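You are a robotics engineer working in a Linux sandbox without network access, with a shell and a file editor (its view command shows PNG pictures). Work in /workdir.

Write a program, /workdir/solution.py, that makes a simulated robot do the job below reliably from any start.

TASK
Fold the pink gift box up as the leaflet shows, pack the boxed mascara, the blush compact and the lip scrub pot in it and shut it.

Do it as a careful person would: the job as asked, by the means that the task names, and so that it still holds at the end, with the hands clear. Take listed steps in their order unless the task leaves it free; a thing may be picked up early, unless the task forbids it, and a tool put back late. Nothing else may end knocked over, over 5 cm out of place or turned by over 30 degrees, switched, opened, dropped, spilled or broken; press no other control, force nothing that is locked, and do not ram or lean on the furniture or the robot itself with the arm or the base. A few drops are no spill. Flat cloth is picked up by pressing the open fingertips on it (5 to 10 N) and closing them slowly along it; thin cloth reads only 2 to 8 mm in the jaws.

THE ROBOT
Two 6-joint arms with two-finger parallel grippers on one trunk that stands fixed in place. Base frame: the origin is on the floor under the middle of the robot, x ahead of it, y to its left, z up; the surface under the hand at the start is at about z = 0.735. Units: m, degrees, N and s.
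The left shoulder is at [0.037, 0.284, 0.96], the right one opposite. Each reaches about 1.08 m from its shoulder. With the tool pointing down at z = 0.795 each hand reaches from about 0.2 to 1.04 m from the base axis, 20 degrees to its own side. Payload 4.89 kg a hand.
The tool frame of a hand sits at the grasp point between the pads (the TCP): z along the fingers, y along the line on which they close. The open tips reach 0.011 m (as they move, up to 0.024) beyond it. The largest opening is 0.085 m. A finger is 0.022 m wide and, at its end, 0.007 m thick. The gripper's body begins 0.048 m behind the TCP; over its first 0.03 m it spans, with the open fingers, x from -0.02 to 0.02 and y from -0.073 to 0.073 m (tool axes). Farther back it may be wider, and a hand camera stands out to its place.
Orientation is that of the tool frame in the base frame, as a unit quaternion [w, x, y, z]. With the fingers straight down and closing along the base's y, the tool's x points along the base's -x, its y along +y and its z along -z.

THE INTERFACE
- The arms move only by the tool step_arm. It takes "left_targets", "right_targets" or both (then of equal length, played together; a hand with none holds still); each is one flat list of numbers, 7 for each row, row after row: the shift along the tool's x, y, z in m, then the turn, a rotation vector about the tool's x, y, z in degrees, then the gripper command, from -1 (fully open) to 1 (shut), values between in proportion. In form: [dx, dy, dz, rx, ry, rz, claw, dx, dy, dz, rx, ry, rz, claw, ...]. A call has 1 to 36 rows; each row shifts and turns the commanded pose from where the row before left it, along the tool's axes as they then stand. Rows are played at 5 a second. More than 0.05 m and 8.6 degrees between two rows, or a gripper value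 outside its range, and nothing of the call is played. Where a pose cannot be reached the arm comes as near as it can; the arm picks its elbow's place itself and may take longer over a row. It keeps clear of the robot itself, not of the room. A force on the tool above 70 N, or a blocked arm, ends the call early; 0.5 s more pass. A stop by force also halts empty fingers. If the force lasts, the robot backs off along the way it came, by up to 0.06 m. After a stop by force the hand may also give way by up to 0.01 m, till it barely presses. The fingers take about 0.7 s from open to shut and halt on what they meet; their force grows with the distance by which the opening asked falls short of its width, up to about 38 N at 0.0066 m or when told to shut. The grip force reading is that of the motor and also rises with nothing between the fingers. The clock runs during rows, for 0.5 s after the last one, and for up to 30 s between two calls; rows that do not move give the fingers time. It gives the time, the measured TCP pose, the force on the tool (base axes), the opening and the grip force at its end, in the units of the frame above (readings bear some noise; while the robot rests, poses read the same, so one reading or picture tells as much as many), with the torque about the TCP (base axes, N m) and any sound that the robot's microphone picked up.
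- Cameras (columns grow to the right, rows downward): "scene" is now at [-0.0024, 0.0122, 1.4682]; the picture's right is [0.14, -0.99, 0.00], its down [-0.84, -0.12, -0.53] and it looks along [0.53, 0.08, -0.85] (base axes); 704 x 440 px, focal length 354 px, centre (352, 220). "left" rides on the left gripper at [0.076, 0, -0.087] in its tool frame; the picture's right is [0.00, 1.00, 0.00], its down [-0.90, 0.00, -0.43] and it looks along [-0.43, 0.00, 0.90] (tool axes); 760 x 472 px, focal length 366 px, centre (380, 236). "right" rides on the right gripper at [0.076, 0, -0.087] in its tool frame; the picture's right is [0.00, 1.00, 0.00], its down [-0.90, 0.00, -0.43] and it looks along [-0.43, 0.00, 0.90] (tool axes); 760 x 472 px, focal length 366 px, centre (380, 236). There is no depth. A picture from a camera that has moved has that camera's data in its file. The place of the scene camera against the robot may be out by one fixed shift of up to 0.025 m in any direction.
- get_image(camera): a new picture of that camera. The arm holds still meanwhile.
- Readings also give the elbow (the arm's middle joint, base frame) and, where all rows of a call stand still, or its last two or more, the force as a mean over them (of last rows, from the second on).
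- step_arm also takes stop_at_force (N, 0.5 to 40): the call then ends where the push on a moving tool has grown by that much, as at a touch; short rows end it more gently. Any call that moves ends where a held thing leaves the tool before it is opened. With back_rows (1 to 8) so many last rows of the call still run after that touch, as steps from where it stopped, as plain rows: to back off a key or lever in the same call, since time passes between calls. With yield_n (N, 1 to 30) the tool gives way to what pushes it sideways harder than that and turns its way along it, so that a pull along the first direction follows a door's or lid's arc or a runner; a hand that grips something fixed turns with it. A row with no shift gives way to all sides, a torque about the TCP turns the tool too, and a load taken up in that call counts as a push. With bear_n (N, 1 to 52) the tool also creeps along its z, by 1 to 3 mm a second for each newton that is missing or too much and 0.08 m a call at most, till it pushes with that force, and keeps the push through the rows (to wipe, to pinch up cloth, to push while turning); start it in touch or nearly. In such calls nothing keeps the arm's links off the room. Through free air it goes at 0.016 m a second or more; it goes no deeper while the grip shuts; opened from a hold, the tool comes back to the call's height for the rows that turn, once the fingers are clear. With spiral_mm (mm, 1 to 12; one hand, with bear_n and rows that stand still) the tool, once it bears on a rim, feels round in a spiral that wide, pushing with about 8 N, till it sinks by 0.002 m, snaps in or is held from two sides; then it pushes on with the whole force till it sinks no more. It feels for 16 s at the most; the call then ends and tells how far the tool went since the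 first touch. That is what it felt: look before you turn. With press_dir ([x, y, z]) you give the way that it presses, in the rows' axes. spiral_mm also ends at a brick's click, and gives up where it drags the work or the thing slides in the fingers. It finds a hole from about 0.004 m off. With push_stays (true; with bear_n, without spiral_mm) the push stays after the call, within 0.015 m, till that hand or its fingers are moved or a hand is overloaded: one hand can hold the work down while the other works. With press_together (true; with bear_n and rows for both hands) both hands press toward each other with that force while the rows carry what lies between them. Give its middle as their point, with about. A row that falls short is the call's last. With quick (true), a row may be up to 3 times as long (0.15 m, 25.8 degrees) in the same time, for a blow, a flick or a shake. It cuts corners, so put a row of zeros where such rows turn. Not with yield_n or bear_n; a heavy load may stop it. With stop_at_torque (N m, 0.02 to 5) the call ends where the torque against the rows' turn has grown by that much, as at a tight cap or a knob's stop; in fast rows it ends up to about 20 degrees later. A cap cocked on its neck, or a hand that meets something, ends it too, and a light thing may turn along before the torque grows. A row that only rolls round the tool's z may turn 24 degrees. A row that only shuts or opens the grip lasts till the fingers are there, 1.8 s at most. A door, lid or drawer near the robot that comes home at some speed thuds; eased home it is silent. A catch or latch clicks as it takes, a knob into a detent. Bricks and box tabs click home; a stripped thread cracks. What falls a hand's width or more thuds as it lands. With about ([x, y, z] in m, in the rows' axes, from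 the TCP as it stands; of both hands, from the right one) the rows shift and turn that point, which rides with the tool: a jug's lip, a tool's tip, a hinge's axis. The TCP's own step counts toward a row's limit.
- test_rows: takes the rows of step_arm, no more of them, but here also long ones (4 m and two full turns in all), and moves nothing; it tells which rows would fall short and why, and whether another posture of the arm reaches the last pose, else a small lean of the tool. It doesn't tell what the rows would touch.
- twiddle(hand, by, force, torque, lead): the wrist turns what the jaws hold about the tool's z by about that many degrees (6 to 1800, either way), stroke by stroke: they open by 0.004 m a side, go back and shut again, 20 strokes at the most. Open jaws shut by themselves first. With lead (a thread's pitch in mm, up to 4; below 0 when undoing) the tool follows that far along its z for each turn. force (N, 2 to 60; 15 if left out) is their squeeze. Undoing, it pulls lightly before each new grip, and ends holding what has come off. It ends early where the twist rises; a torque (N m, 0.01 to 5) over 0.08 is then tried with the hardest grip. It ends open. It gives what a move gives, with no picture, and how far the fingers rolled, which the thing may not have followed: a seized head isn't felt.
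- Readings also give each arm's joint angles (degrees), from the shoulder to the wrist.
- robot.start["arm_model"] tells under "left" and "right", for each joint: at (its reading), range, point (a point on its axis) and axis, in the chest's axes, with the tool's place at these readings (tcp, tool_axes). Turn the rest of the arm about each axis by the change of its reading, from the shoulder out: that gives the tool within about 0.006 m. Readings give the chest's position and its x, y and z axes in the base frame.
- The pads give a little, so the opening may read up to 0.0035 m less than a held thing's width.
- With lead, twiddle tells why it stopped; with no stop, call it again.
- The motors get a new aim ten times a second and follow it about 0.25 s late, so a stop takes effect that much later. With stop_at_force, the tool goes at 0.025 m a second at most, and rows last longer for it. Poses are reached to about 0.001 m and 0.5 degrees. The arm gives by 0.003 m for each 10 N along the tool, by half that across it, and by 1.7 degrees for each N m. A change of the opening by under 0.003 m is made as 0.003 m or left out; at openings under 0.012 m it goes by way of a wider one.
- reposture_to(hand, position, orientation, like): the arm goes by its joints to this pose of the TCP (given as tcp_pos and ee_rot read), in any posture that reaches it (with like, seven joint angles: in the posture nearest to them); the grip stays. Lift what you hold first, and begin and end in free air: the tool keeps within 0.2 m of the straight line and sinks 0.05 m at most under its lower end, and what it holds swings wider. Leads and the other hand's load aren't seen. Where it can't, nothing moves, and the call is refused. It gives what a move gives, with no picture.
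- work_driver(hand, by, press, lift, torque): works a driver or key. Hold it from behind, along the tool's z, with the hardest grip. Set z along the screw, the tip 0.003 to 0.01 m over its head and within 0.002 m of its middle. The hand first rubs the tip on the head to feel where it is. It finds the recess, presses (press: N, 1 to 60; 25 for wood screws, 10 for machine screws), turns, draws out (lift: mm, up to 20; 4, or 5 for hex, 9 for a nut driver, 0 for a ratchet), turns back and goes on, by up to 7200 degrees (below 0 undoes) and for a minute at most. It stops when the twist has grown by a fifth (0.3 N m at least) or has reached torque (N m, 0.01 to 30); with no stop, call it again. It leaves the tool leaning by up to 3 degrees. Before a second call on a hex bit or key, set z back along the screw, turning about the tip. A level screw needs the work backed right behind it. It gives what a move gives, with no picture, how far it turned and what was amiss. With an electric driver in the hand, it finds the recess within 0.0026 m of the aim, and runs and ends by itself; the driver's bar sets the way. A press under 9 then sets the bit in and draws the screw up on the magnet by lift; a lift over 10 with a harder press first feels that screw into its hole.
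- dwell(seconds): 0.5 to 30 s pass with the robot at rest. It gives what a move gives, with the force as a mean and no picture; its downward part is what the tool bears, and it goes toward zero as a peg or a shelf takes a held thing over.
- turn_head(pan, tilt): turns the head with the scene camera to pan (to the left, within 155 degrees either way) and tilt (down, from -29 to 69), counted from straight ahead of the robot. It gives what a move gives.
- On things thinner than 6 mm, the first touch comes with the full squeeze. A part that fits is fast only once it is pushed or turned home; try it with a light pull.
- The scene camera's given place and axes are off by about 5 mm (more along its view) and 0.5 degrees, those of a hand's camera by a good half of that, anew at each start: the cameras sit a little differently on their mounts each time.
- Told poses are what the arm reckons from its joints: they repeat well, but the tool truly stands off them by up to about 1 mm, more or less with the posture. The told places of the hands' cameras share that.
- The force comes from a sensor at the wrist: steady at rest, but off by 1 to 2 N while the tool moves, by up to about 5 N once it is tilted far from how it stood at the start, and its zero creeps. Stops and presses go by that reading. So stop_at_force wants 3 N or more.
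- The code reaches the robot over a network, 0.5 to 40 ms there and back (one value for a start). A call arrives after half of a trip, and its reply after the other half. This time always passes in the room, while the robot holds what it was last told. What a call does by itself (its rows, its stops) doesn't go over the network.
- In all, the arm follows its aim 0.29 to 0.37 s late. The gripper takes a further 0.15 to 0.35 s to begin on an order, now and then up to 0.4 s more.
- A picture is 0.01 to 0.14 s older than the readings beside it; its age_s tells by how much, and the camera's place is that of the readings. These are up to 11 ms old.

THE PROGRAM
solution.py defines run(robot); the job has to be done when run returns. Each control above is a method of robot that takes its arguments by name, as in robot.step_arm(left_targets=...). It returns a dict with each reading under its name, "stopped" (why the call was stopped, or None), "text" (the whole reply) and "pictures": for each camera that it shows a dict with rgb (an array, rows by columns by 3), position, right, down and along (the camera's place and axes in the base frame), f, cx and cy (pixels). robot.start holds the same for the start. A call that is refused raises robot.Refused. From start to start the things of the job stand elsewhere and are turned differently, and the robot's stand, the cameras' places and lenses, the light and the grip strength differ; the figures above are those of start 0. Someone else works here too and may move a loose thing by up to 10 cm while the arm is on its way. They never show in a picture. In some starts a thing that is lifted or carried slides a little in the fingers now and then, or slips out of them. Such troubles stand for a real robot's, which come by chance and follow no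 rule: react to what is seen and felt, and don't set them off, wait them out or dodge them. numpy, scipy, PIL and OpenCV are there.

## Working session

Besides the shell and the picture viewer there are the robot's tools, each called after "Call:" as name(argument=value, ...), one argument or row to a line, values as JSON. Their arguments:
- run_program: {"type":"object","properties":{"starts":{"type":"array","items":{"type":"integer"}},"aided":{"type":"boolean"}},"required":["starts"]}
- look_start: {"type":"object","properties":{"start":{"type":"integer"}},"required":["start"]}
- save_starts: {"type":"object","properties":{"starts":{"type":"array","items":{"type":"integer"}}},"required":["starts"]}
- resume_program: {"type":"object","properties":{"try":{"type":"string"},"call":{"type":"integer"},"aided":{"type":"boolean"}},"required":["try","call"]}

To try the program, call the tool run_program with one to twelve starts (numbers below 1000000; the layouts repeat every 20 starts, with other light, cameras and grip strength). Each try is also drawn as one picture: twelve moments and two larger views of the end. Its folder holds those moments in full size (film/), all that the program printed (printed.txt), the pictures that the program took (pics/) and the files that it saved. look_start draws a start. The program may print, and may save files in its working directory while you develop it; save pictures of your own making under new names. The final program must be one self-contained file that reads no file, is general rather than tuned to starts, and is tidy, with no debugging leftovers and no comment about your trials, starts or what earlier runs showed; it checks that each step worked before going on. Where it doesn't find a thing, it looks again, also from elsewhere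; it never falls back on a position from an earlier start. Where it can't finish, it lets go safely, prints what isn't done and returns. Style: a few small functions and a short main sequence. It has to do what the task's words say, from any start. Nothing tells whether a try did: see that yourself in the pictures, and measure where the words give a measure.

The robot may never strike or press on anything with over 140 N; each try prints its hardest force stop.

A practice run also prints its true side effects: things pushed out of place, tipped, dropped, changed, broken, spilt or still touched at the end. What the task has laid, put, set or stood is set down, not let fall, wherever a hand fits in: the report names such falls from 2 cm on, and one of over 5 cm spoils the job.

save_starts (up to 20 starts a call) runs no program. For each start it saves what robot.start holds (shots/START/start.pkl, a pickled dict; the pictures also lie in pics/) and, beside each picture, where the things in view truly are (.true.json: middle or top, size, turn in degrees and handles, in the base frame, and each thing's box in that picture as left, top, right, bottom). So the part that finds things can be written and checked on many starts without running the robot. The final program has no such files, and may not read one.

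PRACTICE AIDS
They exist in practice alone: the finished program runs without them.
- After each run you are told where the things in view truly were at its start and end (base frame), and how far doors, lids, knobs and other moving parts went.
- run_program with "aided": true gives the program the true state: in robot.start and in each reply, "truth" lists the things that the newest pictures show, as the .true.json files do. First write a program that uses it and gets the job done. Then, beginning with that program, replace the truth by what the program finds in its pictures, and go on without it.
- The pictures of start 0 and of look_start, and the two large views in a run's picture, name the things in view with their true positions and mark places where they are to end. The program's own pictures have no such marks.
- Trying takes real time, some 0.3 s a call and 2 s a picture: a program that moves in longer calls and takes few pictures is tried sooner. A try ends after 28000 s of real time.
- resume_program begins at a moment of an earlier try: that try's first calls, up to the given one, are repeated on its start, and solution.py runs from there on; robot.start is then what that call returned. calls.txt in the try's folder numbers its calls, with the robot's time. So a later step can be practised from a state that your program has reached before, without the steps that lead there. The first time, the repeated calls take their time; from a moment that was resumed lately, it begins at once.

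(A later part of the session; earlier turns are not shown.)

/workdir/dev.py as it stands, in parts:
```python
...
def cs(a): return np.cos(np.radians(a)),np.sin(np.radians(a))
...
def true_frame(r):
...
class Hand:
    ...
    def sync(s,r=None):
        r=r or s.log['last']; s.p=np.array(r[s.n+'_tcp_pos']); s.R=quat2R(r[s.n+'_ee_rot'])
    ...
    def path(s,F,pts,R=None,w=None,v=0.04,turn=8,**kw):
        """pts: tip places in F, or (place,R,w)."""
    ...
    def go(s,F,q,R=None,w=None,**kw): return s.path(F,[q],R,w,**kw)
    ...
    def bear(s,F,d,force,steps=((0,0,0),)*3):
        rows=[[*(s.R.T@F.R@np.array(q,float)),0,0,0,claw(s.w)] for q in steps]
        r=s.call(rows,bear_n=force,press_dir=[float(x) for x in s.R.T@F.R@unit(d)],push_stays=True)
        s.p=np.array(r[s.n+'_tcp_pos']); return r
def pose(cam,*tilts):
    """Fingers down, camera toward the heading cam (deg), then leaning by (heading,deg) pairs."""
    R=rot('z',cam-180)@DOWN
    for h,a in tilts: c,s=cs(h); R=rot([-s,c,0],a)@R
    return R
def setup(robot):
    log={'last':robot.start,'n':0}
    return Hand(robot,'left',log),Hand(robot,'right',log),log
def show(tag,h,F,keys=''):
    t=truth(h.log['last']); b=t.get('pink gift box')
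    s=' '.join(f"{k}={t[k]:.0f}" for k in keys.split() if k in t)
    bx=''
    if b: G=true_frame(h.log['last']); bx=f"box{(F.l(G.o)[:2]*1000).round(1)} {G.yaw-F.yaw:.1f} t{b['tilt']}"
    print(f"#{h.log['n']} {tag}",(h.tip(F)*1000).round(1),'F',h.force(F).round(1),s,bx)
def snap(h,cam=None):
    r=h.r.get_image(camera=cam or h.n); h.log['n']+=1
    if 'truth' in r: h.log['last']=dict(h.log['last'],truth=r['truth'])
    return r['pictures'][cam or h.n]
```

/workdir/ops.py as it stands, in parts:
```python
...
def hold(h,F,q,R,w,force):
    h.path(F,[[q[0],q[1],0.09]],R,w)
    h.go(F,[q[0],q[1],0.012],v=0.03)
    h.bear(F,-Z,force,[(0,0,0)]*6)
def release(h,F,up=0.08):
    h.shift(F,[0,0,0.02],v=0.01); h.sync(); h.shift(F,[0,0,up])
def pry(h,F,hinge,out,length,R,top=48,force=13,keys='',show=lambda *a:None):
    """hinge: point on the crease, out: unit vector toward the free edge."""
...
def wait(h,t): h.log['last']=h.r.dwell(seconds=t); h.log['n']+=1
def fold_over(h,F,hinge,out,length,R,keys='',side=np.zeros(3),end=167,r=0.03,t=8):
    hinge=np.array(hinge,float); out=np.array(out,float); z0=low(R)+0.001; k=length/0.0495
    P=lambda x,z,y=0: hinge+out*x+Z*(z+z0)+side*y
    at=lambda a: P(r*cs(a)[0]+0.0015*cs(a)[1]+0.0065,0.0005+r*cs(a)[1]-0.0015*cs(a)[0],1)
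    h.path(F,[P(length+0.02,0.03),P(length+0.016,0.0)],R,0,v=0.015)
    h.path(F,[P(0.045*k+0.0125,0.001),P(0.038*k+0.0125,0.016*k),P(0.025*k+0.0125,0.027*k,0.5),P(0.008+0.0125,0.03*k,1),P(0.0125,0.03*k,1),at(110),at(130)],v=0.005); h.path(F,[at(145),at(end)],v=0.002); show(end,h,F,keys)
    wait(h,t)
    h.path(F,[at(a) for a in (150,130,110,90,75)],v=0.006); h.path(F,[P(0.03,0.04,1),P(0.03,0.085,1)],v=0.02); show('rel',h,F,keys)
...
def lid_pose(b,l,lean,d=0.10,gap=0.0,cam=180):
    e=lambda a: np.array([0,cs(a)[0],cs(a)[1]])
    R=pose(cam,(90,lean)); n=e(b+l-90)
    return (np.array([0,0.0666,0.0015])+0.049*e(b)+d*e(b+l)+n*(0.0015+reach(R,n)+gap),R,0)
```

Call:
run_program(
  starts=[1,2,13,21,33,39],
  aided=true,
)

```text
start 1: the program ran to its end; ended at 50 s after 22 calls; force stops 0; side effects: gift is still touched; picture: runs/040_start1/film.png
truly, at the start (base frame, m): pink gift box middle [0.518, 0.07, 0.736], turned 4.0 degrees; boxed mascara middle [0.63, -0.332, 0.749], turned -130.0 degrees; pink gift box inside top [0.518, 0.072, 0.738], turned 4.0 degrees; blush compact middle [0.585, -0.27, 0.748], turned -147.0 degrees; lip scrub pot middle [0.514, -0.235, 0.749], turned -126.0 degrees; pink gift box right side middle [0.626, 0.078, 0.736], turned to -0.0 degrees (shut 90.0, open 0.0); pink gift box front wall middle [0.525, -0.021, 0.736], turned to -0.0 degrees (shut 90.0, open 0.0); gift box leaflet middle [0.777, 0.146, 0.868], turned -86.0 degrees; pink gift box right front ear middle [0.633, -0.014, 0.736], turned to -0.0 degrees (shut 90.0, open 0.0); pink gift box wall top middle [0.527, -0.049, 0.736], turned to -0.0 degrees (shut 90.0, open 0.0); pink gift box back wall middle [0.511, 0.161, 0.736], turned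 to -0.0 degrees (shut 90.0, open 0.0); pink gift box right back ear middle [0.619, 0.168, 0.736], turned to 0.0 degrees (shut 90.0, open 0.0); pink gift box inner wall middle [0.529, -0.076, 0.736], turned to -0.0 degrees (shut 90.0, open 0.0); pink gift box left side middle [0.409, 0.062, 0.736], turned to -0.0 degrees (shut 90.0, open 0.0); spares tray middle [0.575, -0.277, 0.743], turned -135.0 degrees; pink gift box left front ear middle [0.416, -0.03, 0.736], turned to -0.0 degrees (shut 90.0, open 0.0)
truly, at the end (base frame, m): pink gift box middle [0.521, 0.07, 0.736], turned 5.0 degrees; boxed mascara middle [0.63, -0.332, 0.749], turned -130.0 degrees; pink gift box inside top [0.521, 0.072, 0.738], turned 5.0 degrees; blush compact middle [0.585, -0.27, 0.748], turned -147.0 degrees; lip scrub pot middle [0.514, -0.235, 0.749], turned -126.0 degrees; pink gift box back wall middle [0.514, 0.161, 0.737], turned to 0.0 degrees (shut 90.0, open 0.0); pink gift box left side middle [0.413, 0.061, 0.739], turned to 5.3 degrees (shut 90.0, open 0.0); pink gift box right side middle [0.629, 0.079, 0.737], turned to 0.0 degrees (shut 90.0, open 0.0); pink gift box front wall middle [0.528, -0.021, 0.737], turned to 0.0 degrees (shut 90.0, open 0.0); pink gift box left front ear middle [0.42, -0.031, 0.739], turned to 0.0 degrees (shut 90.0, open 0.0); pink gift box left back ear middle [0.406, 0.152, 0.739], turned to 0.0 degrees (shut 90.0, open 0.0); pink gift box right back ear middle [0.622, 0.169, 0.737], turned to 0.0 degrees (shut 90.0, open 0.0); pink gift box wall top middle [0.531, -0.049, 0.737], turned to -0.0 degrees (shut 90.0, open 0.0); pink gift box lid middle [0.507, 0.247, 0.737], turned to -0.0 degrees (shut 90.0, open 0.0); pink gift box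 right front ear middle [0.637, -0.013, 0.737], turned to 0.0 degrees (shut 90.0, open 0.0); pink gift box inner wall middle [0.533, -0.076, 0.737], turned to -0.0 degrees (shut 90.0, open 0.0)
truly, parts that move: pink gift box right side turns from 90 (shut) to 0 (open) degrees: -0 at the start, -0 to -0 on the way, 0 at the end; pink gift box front wall turns from 90 (shut) to 0 (open) degrees: -0 at the start, -0 to -0 on the way, 0 at the end; pink gift box right front ear turns from 90 (shut) to 0 (open) degrees: -0 at the start, -0 to -0 on the way, 0 at the end; pink gift box wall top turns from 90 (shut) to 0 (open) degrees: -0 at the start, -0 to -0 on the way, -0 at the end; pink gift box back wall turns from 90 (shut) to 0 (open) degrees: -0 at the start, -0 to -0 on the way, 0 at the end; pink gift box right back ear turns from 90 (shut) to 0 (open) degrees: 0 at the start, 0 to 0 on the way, 0 at the end; pink gift box inner wall turns from 90 (shut) to 0 (open) degrees: -0 at the start, -0 to -0 on the way, -0 at the end; pink gift box left side turns from 90 (shut) to 0 (open) degrees: -0 at the start, -0 to 21.3 on the way, 5.3 at the end
#16 off [-125.6   -9.6   30.5] F [-0.  -0.5  0.7] LS=5 box[3. 0.] 0.4 t0
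#19 140 [-68.4 -20.   26.6] F [-0.1 -1.1 -0.2] LS=5 box[0. 0.] 0.0 t0
#22 rel [-114.8  -19.6   89.9] F [ 0. -1.  0.] LS=5 box[-0.  -0.1] 0.0 t0

start 2: the program ran to its end; ended at 49 s after 22 calls; force stops 0; side effects: gift is still touched; picture: runs/040_start2/film.png
truly, at the start (base frame, m): pink gift box middle [0.513, 0.132, 0.736], turned -1.0 degrees; boxed mascara middle [0.381, -0.121, 0.749], turned 78.0 degrees; pink gift box inside top [0.513, 0.133, 0.738], turned -1.0 degrees; blush compact middle [0.451, -0.155, 0.748], turned 61.0 degrees; lip scrub pot middle [0.529, -0.151, 0.749], turned 82.0 degrees; gift box leaflet middle [0.825, 0.151, 0.868], turned -75.0 degrees; pink gift box right side middle [0.622, 0.129, 0.736], turned to -0.0 degrees (shut 90.0, open 0.0); pink gift box right back ear middle [0.623, 0.22, 0.736], turned to 0.0 degrees (shut 90.0, open 0.0); pink gift box right front ear middle [0.62, 0.037, 0.736], turned to -0.0 degrees (shut 90.0, open 0.0); pink gift box right lid wing middle [0.614, 0.31, 0.736], turned to 0.0 degrees (shut 90.0, open 0.0); pink gift box back wall middle [0.515, 0.223, 0.736], turned to -0.0 degrees (shut 90.0, open 0.0); pink gift box front wall middle [0.511, 0.04, 0.736], turned to -0.0 degrees (shut 90.0, open 0.0); pink gift box lid middle [0.517, 0.309, 0.736], turned to -0.0 degrees (shut 90.0, open 0.0); spares tray middle [0.456, -0.144, 0.743], turned 73.0 degrees; pink gift box wall top middle [0.511, 0.012, 0.736], turned to -0.0 degrees (shut 90.0, open 0.0); pink gift box inner wall middle [0.51, -0.015, 0.736], turned to 0.0 degrees (shut 90.0, open 0.0)
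truly, at the end (base frame, m): pink gift box middle [0.516, 0.132, 0.736], turned -1.0 degrees; boxed mascara middle [0.381, -0.121, 0.749], turned 78.0 degrees; pink gift box inside top [0.517, 0.133, 0.738], turned -1.0 degrees; blush compact middle [0.451, -0.155, 0.748], turned 61.0 degrees; pink gift box back wall middle [0.518, 0.223, 0.737], turned to 0.0 degrees (shut 90.0, open 0.0); pink gift box left side middle [0.428, 0.133, 0.761], turned to 79.8 degrees (shut 90.0, open 0.0); pink gift box left back ear middle [0.429, 0.224, 0.76], turned to -1.1 degrees (shut 90.0, open 0.0); pink gift box left front ear middle [0.426, 0.041, 0.761], turned to -1.0 degrees (shut 90.0, open 0.0); pink gift box right side middle [0.625, 0.13, 0.737], turned to 0.0 degrees (shut 90.0, open 0.0); pink gift box front wall middle [0.515, 0.04, 0.737], turned to 0.0 degrees (shut 90.0, open 0.0); pink gift box right back ear middle [0.626, 0.221, 0.737], turned to 0.0 degrees (shut 90.0, open 0.0); pink gift box wall top middle [0.515, 0.013, 0.737], turned to -0.0 degrees (shut 90.0, open 0.0); pink gift box lid middle [0.519, 0.309, 0.737], turned to -0.0 degrees (shut 90.0, open 0.0); pink gift box right front ear middle [0.624, 0.038, 0.737], turned to 0.0 degrees (shut 90.0, open 0.0); pink gift box inner wall middle [0.514, -0.015, 0.737], turned to -0.0 degrees (shut 90.0, open 0.0); pink gift box left lid wing middle [0.421, 0.313, 0.737], turned to 0.0 degrees (shut 90.0, open 0.0)
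truly, parts that move: pink gift box right side turns from 90 (shut) to 0 (open) degrees: -0 at the start, -0 to -0 on the way, 0 at the end; pink gift box right back ear turns from 90 (shut) to 0 (open) degrees: 0 at the start, 0 to 0 on the way, 0 at the end; pink gift box right front ear turns from 90 (shut) to 0 (open) degrees: -0 at the start, -0 to -0 on the way, 0 at the end; pink gift box right lid wing turns from 90 (shut) to 0 (open) degrees: 0 at the start, 0 to 0 on the way, 0 at the end; pink gift box back wall turns from 90 (shut) to 0 (open) degrees: -0 at the start, -0 to -0 on the way, 0 at the end; pink gift box front wall turns from 90 (shut) to 0 (open) degrees: -0 at the start, -0 to -0 on the way, 0 at the end; pink gift box lid turns from 90 (shut) to 0 (open) degrees: -0 at the start, -0 to -0 on the way, -0 at the end; pink gift box wall top turns from 90 (shut) to 0 (open) degrees: -0 at the start, -0 to -0 on the way, -0 at the end
#16 off [-137.8  -10.1   39.7] F [-0.1  1.5 -0.3] LS=21 box[3.  0.1] 0.3 t0
#19 140 [-68.9 -19.2  26.4] F [-4.3  1.5  2.2] LS=135 box[0. 0.] 0.0 t0
#22 rel [-113.4  -19.7   89.8] F [-0.6  1.  -0.1] LS=80 box[ 0.1 -0. ] 0.0 t0

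start 13: the program ran to its end; ended at 49 s after 22 calls; force stops 0; side effects: gift is still touched; picture: runs/040_start13/film.png
truly, at the start (base frame, m): pink gift box middle [0.483, 0.084, 0.736], turned -1.0 degrees; boxed mascara middle [0.41, -0.311, 0.749], turned -160.0 degrees; pink gift box inside top [0.483, 0.085, 0.738], turned -1.0 degrees; blush compact middle [0.402, -0.235, 0.748], turned -177.0 degrees; lip scrub pot middle [0.358, -0.17, 0.749], turned -156.0 degrees; pink gift box right back ear middle [0.593, 0.172, 0.736], turned to 0.0 degrees (shut 90.0, open 0.0); pink gift box right side middle [0.591, 0.081, 0.736], turned to -0.0 degrees (shut 90.0, open 0.0); pink gift box back wall middle [0.485, 0.175, 0.736], turned to -0.0 degrees (shut 90.0, open 0.0); gift box leaflet middle [0.754, 0.061, 0.868], turned -85.0 degrees; pink gift box right lid wing middle [0.585, 0.262, 0.736], turned to 0.0 degrees (shut 90.0, open 0.0); pink gift box lid middle [0.487, 0.261, 0.736], turned to -0.0 degrees (shut 90.0, open 0.0); pink gift box right front ear middle [0.589, -0.011, 0.736], turned to -0.0 degrees (shut 90.0, open 0.0); pink gift box front wall middle [0.481, -0.008, 0.736], turned to -0.0 degrees (shut 90.0, open 0.0); pink gift box left back ear middle [0.376, 0.177, 0.736], turned to 0.0 degrees (shut 90.0, open 0.0); pink gift box left side middle [0.374, 0.086, 0.736], turned to -0.0 degrees (shut 90.0, open 0.0); pink gift box wall top middle [0.48, -0.036, 0.736], turned to -0.0 degrees (shut 90.0, open 0.0)
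truly, at the end (base frame, m): pink gift box middle [0.486, 0.084, 0.736], turned -1.0 degrees; boxed mascara middle [0.41, -0.311, 0.749], turned -160.0 degrees; pink gift box inside top [0.486, 0.085, 0.738], turned -1.0 degrees; blush compact middle [0.402, -0.235, 0.748], turned -177.0 degrees; lip scrub pot middle [0.358, -0.17, 0.749], turned -156.0 degrees; pink gift box back wall middle [0.488, 0.175, 0.737], turned to 0.0 degrees (shut 90.0, open 0.0); pink gift box left side middle [0.398, 0.085, 0.761], turned to 79.8 degrees (shut 90.0, open 0.0); pink gift box left back ear middle [0.399, 0.176, 0.76], turned to -1.1 degrees (shut 90.0, open 0.0); pink gift box left front ear middle [0.396, -0.007, 0.761], turned to -1.1 degrees (shut 90.0, open 0.0); pink gift box right side middle [0.595, 0.082, 0.737], turned to 0.0 degrees (shut 90.0, open 0.0); pink gift box front wall middle [0.485, -0.008, 0.737], turned to 0.0 degrees (shut 90.0, open 0.0); pink gift box right back ear middle [0.596, 0.173, 0.737], turned to 0.0 degrees (shut 90.0, open 0.0); pink gift box wall top middle [0.485, -0.036, 0.737], turned to -0.0 degrees (shut 90.0, open 0.0); pink gift box lid middle [0.489, 0.261, 0.737], turned to -0.0 degrees (shut 90.0, open 0.0); pink gift box right front ear middle [0.594, -0.01, 0.737], turned to 0.0 degrees (shut 90.0, open 0.0); pink gift box inner wall middle [0.484, -0.063, 0.737], turned to -0.0 degrees (shut 90.0, open 0.0)
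truly, parts that move: pink gift box right back ear turns from 90 (shut) to 0 (open) degrees: 0 at the start, 0 to 0.1 on the way, 0 at the end; pink gift box right side turns from 90 (shut) to 0 (open) degrees: -0 at the start, -0 to -0 on the way, 0 at the end; pink gift box back wall turns from 90 (shut) to 0 (open) degrees: -0 at the start, -0 to -0 on the way, 0 at the end; pink gift box right lid wing turns from 90 (shut) to 0 (open) degrees: 0 at the start, 0 to 0 on the way, 0 at the end; pink gift box lid turns from 90 (shut) to 0 (open) degrees: -0 at the start, -0 to -0 on the way, -0 at the end; pink gift box right front ear turns from 90 (shut) to 0 (open) degrees: -0 at the start, -0 to -0 on the way, 0 at the end; pink gift box front wall turns from 90 (shut) to 0 (open) degrees: -0 at the start, -0 to -0 on the way, 0 at the end; pink gift box left back ear turns from 90 (shut) to 0 (open) degrees: 0 at the start, -1.7 to 0 on the way, -1.1 at the end
#16 off [-137.4   -9.4   40.2] F [0.4 1.  0. ] LS=20 box[3.2 0.1] 0.3 t0
#19 140 [-69.2 -19.   26.1] F [-4.3  1.4  3.7] LS=135 box[0. 0.] 0.0 t0
#22 rel [-113.8  -19.5   89.9] F [-0.6  0.7 -0.7] LS=80 box[0. 0.] 0.0 t0

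start 21: the program ran to its end; ended at 48 s after 21 calls; force stops 0; side effects: gift is still touched; picture: runs/040_start21/film.png
truly, at the start (base frame, m): pink gift box middle [0.518, 0.07, 0.736], turned 4.0 degrees; boxed mascara middle [0.63, -0.332, 0.749], turned -130.0 degrees; pink gift box inside top [0.518, 0.072, 0.738], turned 4.0 degrees; blush compact middle [0.585, -0.27, 0.748], turned -147.0 degrees; lip scrub pot middle [0.514, -0.235, 0.749], turned -126.0 degrees; gift box leaflet middle [0.777, 0.146, 0.868], turned -86.0 degrees; spares tray middle [0.575, -0.277, 0.743], turned -135.0 degrees; pink gift box right side middle [0.626, 0.078, 0.736], turned to -0.0 degrees (shut 90.0, open 0.0); pink gift box right back ear middle [0.619, 0.168, 0.736], turned to 0.0 degrees (shut 90.0, open 0.0); pink gift box right front ear middle [0.633, -0.014, 0.736], turned to -0.0 degrees (shut 90.0, open 0.0); pink gift box back wall middle [0.511, 0.161, 0.736], turned to -0.0 degrees (shut 90.0, open 0.0); pink gift box front wall middle [0.525, -0.021, 0.736], turned to -0.0 degrees (shut 90.0, open 0.0); pink gift box right lid wing middle [0.602, 0.257, 0.736], turned to 0.0 degrees (shut 90.0, open 0.0); pink gift box wall top middle [0.527, -0.049, 0.736], turned to -0.0 degrees (shut 90.0, open 0.0); pink gift box lid middle [0.505, 0.247, 0.736], turned to -0.0 degrees (shut 90.0, open 0.0); pink gift box inner wall middle [0.529, -0.076, 0.736], turned to -0.0 degrees (shut 90.0, open 0.0)
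truly, at the end (base frame, m): pink gift box middle [0.521, 0.07, 0.736], turned 5.0 degrees; boxed mascara middle [0.63, -0.332, 0.749], turned -130.0 degrees; pink gift box inside top [0.52, 0.072, 0.738], turned 5.0 degrees; blush compact middle [0.585, -0.27, 0.748], turned -147.0 degrees; lip scrub pot middle [0.514, -0.235, 0.749], turned -126.0 degrees; pink gift box back wall middle [0.513, 0.161, 0.737], turned to 0.0 degrees (shut 90.0, open 0.0); pink gift box left side middle [0.432, 0.063, 0.761], turned to 79.5 degrees (shut 90.0, open 0.0); pink gift box left back ear middle [0.425, 0.153, 0.76], turned to -1.1 degrees (shut 90.0, open 0.0); pink gift box left front ear middle [0.439, -0.029, 0.761], turned to -1.1 degrees (shut 90.0, open 0.0); pink gift box right side middle [0.629, 0.079, 0.737], turned to 0.0 degrees (shut 90.0, open 0.0); pink gift box front wall middle [0.528, -0.021, 0.737], turned to 0.0 degrees (shut 90.0, open 0.0); pink gift box right back ear middle [0.621, 0.169, 0.737], turned to 0.0 degrees (shut 90.0, open 0.0); pink gift box lid middle [0.506, 0.247, 0.737], turned to -0.0 degrees (shut 90.0, open 0.0); pink gift box wall top middle [0.53, -0.049, 0.737], turned to -0.0 degrees (shut 90.0, open 0.0); pink gift box right front ear middle [0.636, -0.014, 0.737], turned to 0.0 degrees (shut 90.0, open 0.0); pink gift box inner wall middle [0.532, -0.076, 0.737], turned to -0.0 degrees (shut 90.0, open 0.0)
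truly, parts that move: pink gift box right side turns from 90 (shut) to 0 (open) degrees: -0 at the start, -0 to -0 on the way, 0 at the end; pink gift box right back ear turns from 90 (shut) to 0 (open) degrees: 0 at the start, 0 to 0 on the way, 0 at the end; pink gift box right front ear turns from 90 (shut) to 0 (open) degrees: -0 at the start, -0 to -0 on the way, 0 at the end; pink gift box back wall turns from 90 (shut) to 0 (open) degrees: -0 at the start, -0 to -0 on the way, 0 at the end; pink gift box front wall turns from 90 (shut) to 0 (open) degrees: -0 at the start, -0 to -0 on the way, 0 at the end; pink gift box right lid wing turns from 90 (shut) to 0 (open) degrees: 0 at the start, 0 to 0 on the way, 0 at the end; pink gift box wall top turns from 90 (shut) to 0 (open) degrees: -0 at the start, -0 to -0 on the way, -0 at the end; pink gift box lid turns from 90 (shut) to 0 (open) degrees: -0 at the start, -0 to -0 on the way, -0 at the end
#15 off [-138.1   -9.6   39.6] F [ 0.1 -0.  -0.2] LS=21 box[ 2.5 -0.1] 0.5 t0
#18 140 [-68.5 -19.9  27.4] F [-1.7 -0.3  2.5] LS=135 box[ 0.1 -0. ] 0.0 t0
#21 rel [-113.9  -20.2   90.6] F [-0.4 -0.3 -0.3] LS=80 box[ 0.1 -0. ] 0.0 t0

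start 33: the program ran to its end; ended at 49 s after 22 calls; force stops 0; side effects: gift is still touched; picture: runs/040_start33/film.png
truly, at the start (base frame, m): pink gift box middle [0.483, 0.084, 0.736], turned -1.0 degrees; boxed mascara middle [0.41, -0.311, 0.749], turned -160.0 degrees; pink gift box inside top [0.483, 0.085, 0.738], turned -1.0 degrees; blush compact middle [0.402, -0.235, 0.748], turned -177.0 degrees; lip scrub pot middle [0.358, -0.17, 0.749], turned -156.0 degrees; gift box leaflet middle [0.754, 0.061, 0.868], turned -85.0 degrees; pink gift box right back ear middle [0.593, 0.172, 0.736], turned to 0.0 degrees (shut 90.0, open 0.0); pink gift box right side middle [0.591, 0.081, 0.736], turned to -0.0 degrees (shut 90.0, open 0.0); pink gift box back wall middle [0.485, 0.175, 0.736], turned to -0.0 degrees (shut 90.0, open 0.0); pink gift box right lid wing middle [0.585, 0.262, 0.736], turned to 0.0 degrees (shut 90.0, open 0.0); pink gift box lid middle [0.487, 0.261, 0.736], turned to -0.0 degrees (shut 90.0, open 0.0); pink gift box right front ear middle [0.589, -0.011, 0.736], turned to -0.0 degrees (shut 90.0, open 0.0); pink gift box front wall middle [0.481, -0.008, 0.736], turned to -0.0 degrees (shut 90.0, open 0.0); spares tray middle [0.39, -0.236, 0.743], turned -165.0 degrees; pink gift box left back ear middle [0.376, 0.177, 0.736], turned to 0.0 degrees (shut 90.0, open 0.0); pink gift box wall top middle [0.48, -0.036, 0.736], turned to -0.0 degrees (shut 90.0, open 0.0)
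truly, at the end (base frame, m): pink gift box middle [0.486, 0.084, 0.736], turned -1.0 degrees; boxed mascara middle [0.41, -0.311, 0.749], turned -160.0 degrees; pink gift box inside top [0.486, 0.085, 0.738], turned -1.0 degrees; blush compact middle [0.402, -0.235, 0.748], turned -177.0 degrees; lip scrub pot middle [0.358, -0.17, 0.749], turned -156.0 degrees; pink gift box back wall middle [0.488, 0.175, 0.737], turned to 0.0 degrees (shut 90.0, open 0.0); pink gift box left side middle [0.398, 0.085, 0.761], turned to 79.6 degrees (shut 90.0, open 0.0); pink gift box left back ear middle [0.399, 0.176, 0.76], turned to -1.1 degrees (shut 90.0, open 0.0); pink gift box left front ear middle [0.396, -0.007, 0.761], turned to -1.1 degrees (shut 90.0, open 0.0); pink gift box right side middle [0.595, 0.082, 0.737], turned to 0.0 degrees (shut 90.0, open 0.0); pink gift box front wall middle [0.485, -0.008, 0.737], turned to 0.0 degrees (shut 90.0, open 0.0); pink gift box right back ear middle [0.596, 0.173, 0.737], turned to 0.0 degrees (shut 90.0, open 0.0); pink gift box wall top middle [0.484, -0.035, 0.737], turned to -0.0 degrees (shut 90.0, open 0.0); pink gift box lid middle [0.489, 0.261, 0.737], turned to -0.0 degrees (shut 90.0, open 0.0); pink gift box right front ear middle [0.593, -0.011, 0.737], turned to 0.0 degrees (shut 90.0, open 0.0); pink gift box inner wall middle [0.484, -0.063, 0.737], turned to -0.0 degrees (shut 90.0, open 0.0)
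truly, parts that move: pink gift box right back ear turns from 90 (shut) to 0 (open) degrees: 0 at the start, 0 to 0 on the way, 0 at the end; pink gift box right side turns from 90 (shut) to 0 (open) degrees: -0 at the start, -0 to -0 on the way, 0 at the end; pink gift box back wall turns from 90 (shut) to 0 (open) degrees: -0 at the start, -0 to -0 on the way, 0 at the end; pink gift box right lid wing turns from 90 (shut) to 0 (open) degrees: 0 at the start, 0 to 0 on the way, 0 at the end; pink gift box lid turns from 90 (shut) to 0 (open) degrees: -0 at the start, -0 to -0 on the way, -0 at the end; pink gift box right front ear turns from 90 (shut) to 0 (open) degrees: -0 at the start, -0 to -0 on the way, 0 at the end; pink gift box front wall turns from 90 (shut) to 0 (open) degrees: -0 at the start, -0 to -0 on the way, 0 at the end; pink gift box left back ear turns from 90 (shut) to 0 (open) degrees: 0 at the start, -2.1 to 0 on the way, -1.1 at the end
#16 off [-137.8   -8.5   40.1] F [0.5 0.2 0.5] LS=20 box[3.1 0.3] 0.2 t0
#19 140 [-69.2 -19.9  26.4] F [-3.3  0.   2.6] LS=135 box[ 0.1 -0.1] 0.1 t0
#22 rel [-114.3  -20.1   90. ] F [-0.2  0.2  0.8] LS=80 box[ 0.1 -0.1] 0.1 t0

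start 39: the program ran to its end; ended at 49 s after 22 calls; force stops 0; side effects: gift is still touched; picture: runs/040_start39/film.png
truly, at the start (base frame, m): pink gift box middle [0.432, 0.113, 0.736], turned 10.0 degrees; boxed mascara middle [0.445, -0.16, 0.749], turned 102.0 degrees; pink gift box inside top [0.431, 0.114, 0.738], turned 10.0 degrees; blush compact middle [0.522, -0.163, 0.748], turned 85.0 degrees; lip scrub pot middle [0.593, -0.129, 0.749], turned 106.0 degrees; spares tray middle [0.523, -0.151, 0.743], turned 97.0 degrees; gift box leaflet middle [0.724, 0.186, 0.868], turned -92.0 degrees; pink gift box right side middle [0.539, 0.132, 0.736], turned to -0.0 degrees (shut 90.0, open 0.0); pink gift box right back ear middle [0.522, 0.221, 0.736], turned to 0.0 degrees (shut 90.0, open 0.0); pink gift box back wall middle [0.415, 0.202, 0.736], turned to -0.0 degrees (shut 90.0, open 0.0); pink gift box right front ear middle [0.555, 0.041, 0.736], turned to -0.0 degrees (shut 90.0, open 0.0); pink gift box right lid wing middle [0.496, 0.308, 0.736], turned to 0.0 degrees (shut 90.0, open 0.0); pink gift box front wall middle [0.448, 0.023, 0.736], turned to -0.0 degrees (shut 90.0, open 0.0); pink gift box lid middle [0.4, 0.287, 0.736], turned to -0.0 degrees (shut 90.0, open 0.0); pink gift box wall top middle [0.453, -0.005, 0.736], turned to -0.0 degrees (shut 90.0, open 0.0); pink gift box inner wall middle [0.458, -0.032, 0.736], turned to 0.0 degrees (shut 90.0, open 0.0)
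truly, at the end (base frame, m): pink gift box middle [0.435, 0.113, 0.736], turned 11.0 degrees; boxed mascara middle [0.445, -0.16, 0.749], turned 102.0 degrees; pink gift box inside top [0.435, 0.115, 0.738], turned 11.0 degrees; blush compact middle [0.522, -0.163, 0.748], turned 85.0 degrees; lip scrub pot middle [0.593, -0.129, 0.749], turned 106.0 degrees; pink gift box back wall middle [0.418, 0.203, 0.737], turned to 0.0 degrees (shut 90.0, open 0.0); pink gift box left side middle [0.348, 0.096, 0.761], turned to 78.9 degrees (shut 90.0, open 0.0); pink gift box left back ear middle [0.33, 0.185, 0.76], turned to -1.2 degrees (shut 90.0, open 0.0); pink gift box left front ear middle [0.365, 0.005, 0.76], turned to -1.2 degrees (shut 90.0, open 0.0); pink gift box right side middle [0.542, 0.134, 0.737], turned to 0.0 degrees (shut 90.0, open 0.0); pink gift box front wall middle [0.452, 0.023, 0.737], turned to 0.0 degrees (shut 90.0, open 0.0); pink gift box right back ear middle [0.524, 0.223, 0.737], turned to 0.0 degrees (shut 90.0, open 0.0); pink gift box wall top middle [0.457, -0.004, 0.737], turned to -0.0 degrees (shut 90.0, open 0.0); pink gift box lid middle [0.402, 0.287, 0.737], turned to -0.0 degrees (shut 90.0, open 0.0); pink gift box right front ear middle [0.559, 0.043, 0.737], turned to 0.0 degrees (shut 90.0, open 0.0); pink gift box inner wall middle [0.463, -0.031, 0.737], turned to -0.0 degrees (shut 90.0, open 0.0)
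truly, parts that move: pink gift box right side turns from 90 (shut) to 0 (open) degrees: -0 at the start, -0 to -0 on the way, 0 at the end; pink gift box right back ear turns from 90 (shut) to 0 (open) degrees: 0 at the start, 0 to 0 on the way, 0 at the end; pink gift box back wall turns from 90 (shut) to 0 (open) degrees: -0 at the start, -0 to -0 on the way, 0 at the end; pink gift box right front ear turns from 90 (shut) to 0 (open) degrees: -0 at the start, -0 to -0 on the way, 0 at the end; pink gift box right lid wing turns from 90 (shut) to 0 (open) degrees: 0 at the start, 0 to 0 on the way, 0 at the end; pink gift box front wall turns from 90 (shut) to 0 (open) degrees: -0 at the start, -0 to -0 on the way, 0 at the end; pink gift box lid turns from 90 (shut) to 0 (open) degrees: -0 at the start, -0 to -0 on the way, -0 at the end; pink gift box wall top turns from 90 (shut) to 0 (open) degrees: -0 at the start, -0 to -0 on the way, -0 at the end
#16 off [-137.8   -9.8   39.3] F [-0.8 -1.5  0. ] LS=21 box[ 2.9 -0.1] 0.5 t0
#19 140 [-69.  -20.4  26.9] F [-3.3 -0.7  1.4] LS=134 box[ 0. -0.] 0.1 t0
#22 rel [-114.   -20.4   89.7] F [-0.9 -1.2 -0.5] LS=79 box[ 0.1 -0. ] 0.1 t0
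```

```bash
cd /workdir
sed -n '130,146p' runs/029_start19/calls.txt | tr '\n' ';'
cat > solution.py <<'EOF'
import sys; sys.path.insert(0,'/workdir')
from ops import *
def run(robot):
    L,R,log=setup(robot); snap(R,'scene'); F=true_frame(log['last'])
    now=lambda: true_frame(log['last'])
    A='BW LID FL'
    RR=pose(-90,(-90,22)); RL=pose(90,(90,22))
    release(L,F); L.go(F,[0,0.29,0.1],pose(180))
    R.path(F,[[0,-0.065,0.12],[0,-0.065,0.06]],pose(-90,(-90,12)),0,v=0.02); R.bear(F,-Z,25,[(0,0,0)]*8); snap(R,'scene'); show('hold',R,F,A)
    F=now()
    pry(L,F,[0,0.0666,0],[0,1,0],0.2124,pose(180),keys=A,top=36,force=5,show=show)
    L.path(F,[([0,0.30,0.13],pose(180,(90,20)),0),([0,0.30,0.05],pose(180,(90,50)),0),([0,0.29,0.01],pose(180,(90,50)),0),([0,0.265,0.01],pose(180,(90,50)),0)],v=0.015); show('under',L,F,A)
    for k in ((20,0,50,0.15),(35,0,50,0.15),(60,0,45,0.145),(85,0,35,0.14),(90,8,35,0.14)):
        L.path(F,[lid_pose(*k)],v=0.008); show(k,L,F,A)
    wait(L,2); L.path(F,[lid_pose(b,0,40,0.145) for b in (80,65,50,40)]+[([0,0.27,0.14],pose(180,(90,35)),0),([0,0.25,0.22],pose(180,(90,22)),0),([0,0.12,0.2],RL,0)],v=0.012); snap(R,'scene'); show('rel',L,F,A)
    for b in (60,45,30,15,3):
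        c,s=cs(b); L.path(F,[np.array([0,0.0666,0.0015])+0.14*np.array([0,c,s])+0.009*np.array([0,-s,c])],v=0.01); show(b,L,F,A)
    L.bear(F,-Z,35,[(0,0,0)]*6); wait(L,5); show('flat',L,F,A)
    R.path(F,[[0,-0.063,0.06],[0,-0.055,0.085],[0,-0.04,0.115],[0,-0.04,0.15]],v=0.005); snap(R,'scene'); show('rel',R,F,A)
EOF
```

```text
130 293.5 s step_arm;131 294.5 s step_arm;132 294.5 s get_image;133 296.0 s step_arm;134 298.2 s step_arm;135 300.4 s step_arm;136 302.6 s step_arm;137 303.8 s step_arm;138 304.8 s step_arm;139 307.8 s step_arm;140 309.1 s step_arm;141 310.1 s step_arm;142 313.1 s step_arm;143 314.4 s step_arm;144 316.2 s step_arm;145 320.9 s step_arm;146 322.1 s step_arm;
```

Call:
resume_program(
  try="029_start19",
  call=145,
  aided=true,
)

```text
start 19: the program ran to its end; ended at 394 s after 36 calls; force stops 0; side effects: gift lid is still touched; picture: runs/041_start19/film.png
truly, at the start (base frame, m): pink gift box middle [0.432, 0.113, 0.736], turned 10.0 degrees; boxed mascara middle [0.445, -0.16, 0.749], turned 102.0 degrees; pink gift box inside top [0.431, 0.114, 0.738], turned 10.0 degrees; blush compact middle [0.522, -0.163, 0.748], turned 85.0 degrees; lip scrub pot middle [0.593, -0.129, 0.749], turned 106.0 degrees; gift box leaflet middle [0.724, 0.186, 0.868], turned -92.0 degrees; pink gift box right back ear middle [0.522, 0.221, 0.736], turned to 0.0 degrees (shut 90.0, open 0.0); pink gift box right side middle [0.539, 0.132, 0.736], turned to -0.0 degrees (shut 90.0, open 0.0); pink gift box back wall middle [0.415, 0.202, 0.736], turned to -0.0 degrees (shut 90.0, open 0.0); pink gift box right lid wing middle [0.496, 0.308, 0.736], turned to 0.0 degrees (shut 90.0, open 0.0); spares tray middle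 [0.523, -0.151, 0.743], turned 97.0 degrees; pink gift box lid middle [0.4, 0.287, 0.736], turned to -0.0 degrees (shut 90.0, open 0.0); pink gift box right front ear middle [0.555, 0.041, 0.736], turned to -0.0 degrees (shut 90.0, open 0.0); pink gift box front wall middle [0.448, 0.023, 0.736], turned to -0.0 degrees (shut 90.0, open 0.0); pink gift box wall top middle [0.453, -0.005, 0.736], turned to -0.0 degrees (shut 90.0, open 0.0); pink gift box inner wall middle [0.458, -0.032, 0.736], turned to 0.0 degrees (shut 90.0, open 0.0)
truly, at the end (base frame, m): pink gift box middle [0.46, 0.081, 0.737], turned 10.0 degrees; boxed mascara middle [0.445, -0.16, 0.749], turned 102.0 degrees; pink gift box inside top [0.46, 0.082, 0.738], turned 10.0 degrees; blush compact middle [0.522, -0.163, 0.748], turned 85.0 degrees; lip scrub pot middle [0.593, -0.129, 0.749], turned 106.0 degrees; pink gift box lid middle [0.428, 0.255, 0.736], turned to -0.0 degrees (shut 90.0, open 0.0); pink gift box lid flap middle [0.414, 0.335, 0.737], turned to 0.8 degrees (shut 90.0, open 0.0); pink gift box left lid wing middle [0.332, 0.241, 0.736], turned to 0.1 degrees (shut 90.0, open 0.0); pink gift box right lid wing middle [0.524, 0.276, 0.736], turned to 0.1 degrees (shut 90.0, open 0.0); pink gift box wall top middle [0.471, 0.018, 0.786], turned to 90.0 degrees (shut 90.0, open 0.0); pink gift box back wall middle [0.444, 0.171, 0.736], turned to -0.0 degrees (shut 90.0, open 0.0); pink gift box inner wall middle [0.471, 0.022, 0.761], turned to 89.1 degrees (shut 90.0, open 0.0); pink gift box front wall middle [0.472, 0.015, 0.761], turned to 89.4 degrees (shut 90.0, open 0.0); pink gift box left front ear middle [0.418, 0.009, 0.761], turned to 89.6 degrees (shut 90.0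, open 0.0); pink gift box left back ear middle [0.393, 0.133, 0.761], turned to 90.4 degrees (shut 90.0, open 0.0); pink gift box right back ear middle [0.504, 0.154, 0.761], turned to 88.6 degrees (shut 90.0, open 0.0)
truly, parts that move: pink gift box right back ear turns from 90 (shut) to 0 (open) degrees: 0 at the start, 0 to 88.7 on the way, 88.6 at the end; pink gift box right side turns from 90 (shut) to 0 (open) degrees: -0 at the start, -0 to 89.7 on the way, 89.7 at the end; pink gift box back wall turns from 90 (shut) to 0 (open) degrees: -0 at the start, -0 to -0 on the way, -0 at the end; pink gift box right lid wing turns from 90 (shut) to 0 (open) degrees: 0 at the start, 0 to 0.1 on the way, 0.1 at the end; pink gift box lid turns from 90 (shut) to 0 (open) degrees: -0 at the start, -0 to 6.6 on the way, -0 at the end; pink gift box right front ear turns from 90 (shut) to 0 (open) degrees: -0 at the start, -0 to -0 on the way, -0 at the end; pink gift box front wall turns from 90 (shut) to 0 (open) degrees: -0 at the start, -0 to 90.5 on the way, 89.4 at the end; pink gift box wall top turns from 90 (shut) to 0 (open) degrees: -0 at the start, -0 to 90.1 on the way, 90 at the end
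#7 hold [  0.1 -64.5  52.2] F [-5.3 -0.5 24.1] BW=-0 LID=0 FL=0 box[-0.1 -0.4] -0.0 t0
#10 touch [  0.1 290.5   0.4] F [1.  0.4 0.8] LID=0 FL=0 box[0.3 0. ] 0.0 t0
#12 bear [  0.4 286.1  -0. ] F [-0.4  2.1  2.6] LID=0 FL=0 box[0.4 0.2] 0.1 t0
#13 bear [ -0.  285.3   0.1] F [-0.6  4.   3. ] LID=0 FL=0 box[0.4 0.2] 0.1 t0
#14 up [ -0.3 280.   43.7] F [0.6 3.5 0.2] LID=7 FL=1 box[0.4 0. ] -0.1 t0
#15 up [ -0.1 265.7  85.9] F [0.2 0.1 0.2] LID=2 FL=1 box[0.4 0. ] -0.1 t0
#16 up [  0.3 239.2 121.8] F [ 0.6  1.1 -0.2] BW=-0 LID=0 FL=1 box[ 0.5 -0.1] 0.1 t0
#17 off [  0.3 264.1 121.5] F [ 0.5 -0.1 -0.7] BW=-0 LID=0 FL=1 box[0.5 0.1] 0.1 t0
#18 under [ -1.2 265.5  10.6] F [0.9 1.2 0.7] LID=0 FL=1 box[0.6 0.2] 0.1 t0
#19 (20, 0, 50, 0.15) [ -0.5 256.4  62.4] F [0.5 0.5 1. ] LID=0 FL=1 box[0.6 0.2] 0.1 t0
#20 (35, 0, 50, 0.15) [ -0.4 234.  108.7] F [ 0.3  1.4 -0.1] LID=0 FL=1 box[0.8 0.1] 0.2 t0
#21 (60, 0, 45, 0.145) [ -0.3 169.8 165.7] F [0.1 0.7 0.6] BW=-0 LID=0 box[0.7 0. ] 0.2 t0
#22 (85, 0, 35, 0.14) [ -0.9  90.4 188.6] F [0.6 1.2 1.3] BW=-0 LID=0 box[0.7 0. ] 0.2 t0
#23 (90, 8, 35, 0.14) [ -1.4  53.3 189.1] F [0.3 0.6 0.5] BW=-0 LID=0 box[0.7 0. ] 0.2 t0
#27 rel [ -0.9 120.1 199.2] F [0.6 0.9 0.3] BW=-0 LID=0 box[0.9 0.2] 0.2 t0
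#28 60 [ -0.9 129.1 127.6] F [0.8 0.7 0.3] BW=-0 LID=0 box[1.  0.1] 0.2 t0
#29 45 [ -0.8 159.5 106.5] F [0.5 0.  0.2] BW=-0 LID=0 FL=1 box[1.  0.1] 0.2 t0
#30 30 [ -0.5 183.9  79.5] F [-0.   0.4  0.4] BW=-0 LID=0 FL=1 box[1.  0.1] 0.2 t0
#31 15 [ -1.1 200.2  47.1] F [-0.3  0.6  0.5] BW=-0 LID=0 FL=1 box[1.  0.1] 0.2 t0
#32 3 [ -1.1 206.5  18. ] F [0.5 0.  1.1] BW=-0 LID=0 FL=1 box[1.  0.1] 0.2 t0
#34 flat [ -0.8 206.6   6.4] F [-4.9 -1.6 35.7] BW=-0 LID=-0 FL=1 box[1.  0.1] 0.2 t0
#36 rel [ -0.7 -40.7 139.2] F [ 0.4  1.3 -1.3] BW=-0 LID=-0 FL=1 box[1.  0.1] 0.2 t0
```

```bash
cd /workdir; python3 - <<'EOF'
s=open('solution.py').read()
a=s.index("    R.path(F,[[0,-0.065,0.12]"); b=s.index("    L.path(F,[([0,0.30,0.13]")
s=s[:a]+'''    hold(R,now(),[0,0.165],RR,0,35); snap(R,'scene')
    pry(L,now(),[0,0.239,0],[0,1,0],0.040,pose(180),keys=A)
    release(R,F); F=now()
    R.path(F,[[0,-0.065,0.12],[0,-0.065,0.06]],pose(-90,(-90,12)),0,v=0.02); R.bear(F,-Z,25,[(0,0,0)]*8); snap(R,'scene'); show('hold',R,F,A)
'''+s[b:]
s=s.replace("([0,0.30,0.13],pose(180,(90,20)),0),([0,0.30,0.05],pose(180,(90,50)),0),([0,0.29,0.01],pose(180,(90,50)),0),([0,0.265,0.01],pose(180,(90,50)),0)","([0,0.30,0.04],pose(180,(90,50)),0),([0,0.29,0.007],pose(180,(90,50)),0),([0,0.268,0.007],pose(180,(90,50)),0)")
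open('solution.py','w').write(s)
EOF
```

```text
(no output)
```

Call:
resume_program(
  try="029_start19",
  call=145,
  aided=true,
)

```text
start 19: the program ran to its end; ended at 404 s after 42 calls; force stops 0; side effects: gift lid is still touched; picture: runs/042_start19/film.png
truly, at the start (base frame, m): pink gift box middle [0.432, 0.113, 0.736], turned 10.0 degrees; boxed mascara middle [0.445, -0.16, 0.749], turned 102.0 degrees; pink gift box inside top [0.431, 0.114, 0.738], turned 10.0 degrees; blush compact middle [0.522, -0.163, 0.748], turned 85.0 degrees; lip scrub pot middle [0.593, -0.129, 0.749], turned 106.0 degrees; gift box leaflet middle [0.724, 0.186, 0.868], turned -92.0 degrees; pink gift box right back ear middle [0.522, 0.221, 0.736], turned to 0.0 degrees (shut 90.0, open 0.0); pink gift box right side middle [0.539, 0.132, 0.736], turned to -0.0 degrees (shut 90.0, open 0.0); pink gift box back wall middle [0.415, 0.202, 0.736], turned to -0.0 degrees (shut 90.0, open 0.0); pink gift box right lid wing middle [0.496, 0.308, 0.736], turned to 0.0 degrees (shut 90.0, open 0.0); spares tray middle [0.523, -0.151, 0.743], turned 97.0 degrees; pink gift box lid middle [0.4, 0.287, 0.736], turned to -0.0 degrees (shut 90.0, open 0.0); pink gift box right front ear middle [0.555, 0.041, 0.736], turned to -0.0 degrees (shut 90.0, open 0.0); pink gift box front wall middle [0.448, 0.023, 0.736], turned to -0.0 degrees (shut 90.0, open 0.0); pink gift box wall top middle [0.453, -0.005, 0.736], turned to -0.0 degrees (shut 90.0, open 0.0); pink gift box inner wall middle [0.458, -0.032, 0.736], turned to 0.0 degrees (shut 90.0, open 0.0)
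truly, at the end (base frame, m): pink gift box middle [0.461, 0.079, 0.74], turned 10.0 degrees; boxed mascara middle [0.445, -0.16, 0.749], turned 102.0 degrees; pink gift box inside top [0.461, 0.081, 0.741], turned 10.0 degrees; blush compact middle [0.522, -0.163, 0.748], turned 85.0 degrees; lip scrub pot middle [0.593, -0.129, 0.749], turned 106.0 degrees; pink gift box lid flap middle [0.415, 0.332, 0.744], turned to 22.0 degrees (shut 90.0, open 0.0); pink gift box lid middle [0.43, 0.254, 0.736], turned to -0.0 degrees (shut 90.0, open 0.0); pink gift box wall top middle [0.472, 0.019, 0.792], turned to 89.9 degrees (shut 90.0, open 0.0); pink gift box left lid wing middle [0.333, 0.239, 0.737], turned to 0.2 degrees (shut 90.0, open 0.0); pink gift box right lid wing middle [0.525, 0.274, 0.736], turned to 0.1 degrees (shut 90.0, open 0.0); pink gift box back wall middle [0.445, 0.169, 0.736], turned to 2.9 degrees (shut 90.0, open 0.0); pink gift box inner wall middle [0.472, 0.022, 0.768], turned to 89.2 degrees (shut 90.0, open 0.0); pink gift box front wall middle [0.473, 0.015, 0.768], turned to 89.4 degrees (shut 90.0, open 0.0); pink gift box left side middle [0.379, 0.066, 0.765], turned to 90.3 degrees (shut 90.0, open 0.0); pink gift box left back ear middle [0.394, 0.132, 0.761], turned to 90.4 degrees (shut 90.0, open 0.0); pink gift box right back ear middle [0.505, 0.153, 0.761], turned to 88.6 degrees (shut 90.0, open 0.0)
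truly, parts that move: pink gift box right back ear turns from 90 (shut) to 0 (open) degrees: 0 at the start, 0 to 88.7 on the way, 88.6 at the end; pink gift box right side turns from 90 (shut) to 0 (open) degrees: -0 at the start, -0 to 89.7 on the way, 89.7 at the end; pink gift box back wall turns from 90 (shut) to 0 (open) degrees: -0 at the start, -0 to 55.1 on the way, 2.9 at the end; pink gift box right lid wing turns from 90 (shut) to 0 (open) degrees: 0 at the start, 0 to 0.1 on the way, 0.1 at the end; pink gift box lid turns from 90 (shut) to 0 (open) degrees: -0 at the start, -0 to 44 on the way, -0 at the end; pink gift box right front ear turns from 90 (shut) to 0 (open) degrees: -0 at the start, -0 to -0 on the way, -0 at the end; pink gift box front wall turns from 90 (shut) to 0 (open) degrees: -0 at the start, -0 to 90.6 on the way, 89.4 at the end; pink gift box wall top turns from 90 (shut) to 0 (open) degrees: -0 at the start, -0 to 90 on the way, 89.9 at the end
#18 off [  0.7 291.1  28.4] F [ 0.3 -0.1 -0.1] BW=-0 LID=0 FL=21 box[ 0.3 -0.1] 0.0 t0
#23 hold [  1.1 -64.3  51.9] F [-5.9  0.2 25.4] BW=-0 LID=0 FL=21 box[0. 0.] 0.0 t0
#24 under [  0.4 274.    9.6] F [-1.5 19.4  9.4] BW=-0 LID=-0 FL=26 box[ 1.3 -2.3] -0.0 t0
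#25 (20, 0, 50, 0.15) [ -0.1 256.6  62.7] F [2.3 3.6 1.1] BW=6 LID=8 FL=40 box[ 1.3 -2.3] 0.0 t0
#26 (35, 0, 50, 0.15) [ -0.1 234.5 109.3] F [0.3 1.8 0.9] BW=18 LID=14 FL=33 box[ 1.3 -2.3] 0.0 t0
#27 (60, 0, 45, 0.145) [  0.6 170.9 166.6] F [-0.   2.2  0.5] BW=33 LID=28 FL=30 box[ 1.3 -2.3] 0.0 t0
#28 (85, 0, 35, 0.14) [  0.7  91.4 190.3] F [0.3 1.9 0.6] BW=46 LID=42 FL=29 box[ 1.3 -2.3] 0.0 t0
#29 (90, 8, 35, 0.14) [  0.5  54.6 192. ] F [0.2 2.2 0.9] BW=55 LID=44 FL=29 box[ 1.5 -2.3] 0.1 t0
#33 rel [  0.7 121.2 201.4] F [0.6 1.  0.3] BW=18 LID=21 FL=22 box[ 1.5 -1.9] 0.1 t0
#34 60 [  0.5 129.8 129.2] F [0.6 0.8 1.8] BW=18 LID=21 FL=22 box[ 1.5 -1.9] 0.1 t0
#35 45 [  0.7 159.7 108.3] F [0.7 0.1 0.9] BW=18 LID=21 FL=22 box[ 1.5 -1.9] 0.1 t0
#36 30 [  0.1 183.8  80.5] F [ 0.4 -0.4  1.4] BW=18 LID=17 FL=22 box[ 1.5 -1.9] 0.1 t0
#37 15 [  0.  199.9  47.3] F [0.3 0.6 1.1] BW=7 LID=12 FL=22 box[ 1.5 -1.9] 0.1 t0
#38 3 [ -0.6 206.5  19.2] F [-0.   0.9  1.2] BW=-0 LID=6 FL=22 box[ 1.5 -1.9] 0.1 t0
#40 flat [  0.2 206.3   6.3] F [-4.6 -0.9 35.5] BW=-0 LID=-0 FL=22 box[ 1.6 -1.9] 0.0 t0
#42 rel [ -0.8 -40.7 139.6] F [ 1.6  0.9 -0.6] BW=3 LID=-0 FL=22 box[ 1.6 -1.8] 0.0 t3
```

```bash
cd /workdir; sed -n '160,170p' runs/042_start19/calls.txt | tr '\n' ';'
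cat > solution.py <<'EOF'
import sys; sys.path.insert(0,'/workdir')
from ops import *
def run(robot):
    L,R,log=setup(robot); snap(R,'scene'); F=true_frame(log['last'])
    now=lambda: true_frame(log['last'])
    A='BW LID FL'
    RR=pose(-90,(-90,22)); RL=pose(90,(90,22))
    R.bear(F,-Z,25)
    def grip(a,f,w,up=0.026):
        e=lambda a: np.array([0,cs(a)[0],cs(a)[1]])
        return (np.array([0,0.0666,0.0015])+0.1724*e(a)+up*e(a+f),pose(180,(-90,a+f-90)),w)
    P=pose(180,(90,55))
    L.path(F,[([0,0.285,0.05],P,0.03),([0,0.285,0.021],P,0.03),([0,0.258,0.021],P,0.03)],v=0.012); show('under',L,F,A)
    L.path(F,[grip(1,34,0.015),grip(1,34,0),grip(1,34,0),grip(1,34,0)]); show('pinch',L,F,A); print(log['last']['left_gripper_width'])
    for k in ((20,25),(45,15),(70,5),(92,0)):
        L.path(F,[grip(*k,0)] if k[0]==20 else [grip(k[0]-12,k[1]+5,0),grip(*k,0)],v=0.012); show(k,L,F,A)
    L.path(F,[grip(a,f,0) for a,f in ((80,5),(65,10),(50,15),(35,20),(20,30),(10,35),(0,40))],v=0.012); show('down',L,F,A); wait(L,3)
    R.path(F,[[0,-0.063,0.06],[0,-0.055,0.085],[0,-0.04,0.115],[0,-0.04,0.15]],v=0.008); snap(R,'scene'); show('rel',R,F,A)
    hold(R,F,[0,0.165],RR,0,35); show('hold',R,F,A)
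    L.path(F,[grip(0,45,0.02)]*3+[grip(0,45,0.02,0.06),([0,0.30,0.06],pose(180),0)],v=0.012); show('rel',L,F,A); L.sync()
    fold_over(L,F,[0,0.239,0],[0,1,0],0.040,pose(180),A,r=0.026,end=147)
    release(R,F); show('free',R,F,A); snap(R,'scene')
EOF
```

```text
160 344.0 s step_arm;161 345.4 s step_arm;162 346.8 s step_arm;163 348.4 s step_arm;164 349.6 s step_arm;165 350.6 s step_arm;166 354.4 s step_arm;167 356.6 s step_arm;168 356.6 s get_image;169 359.7 s step_arm;170 361.9 s step_arm;
```

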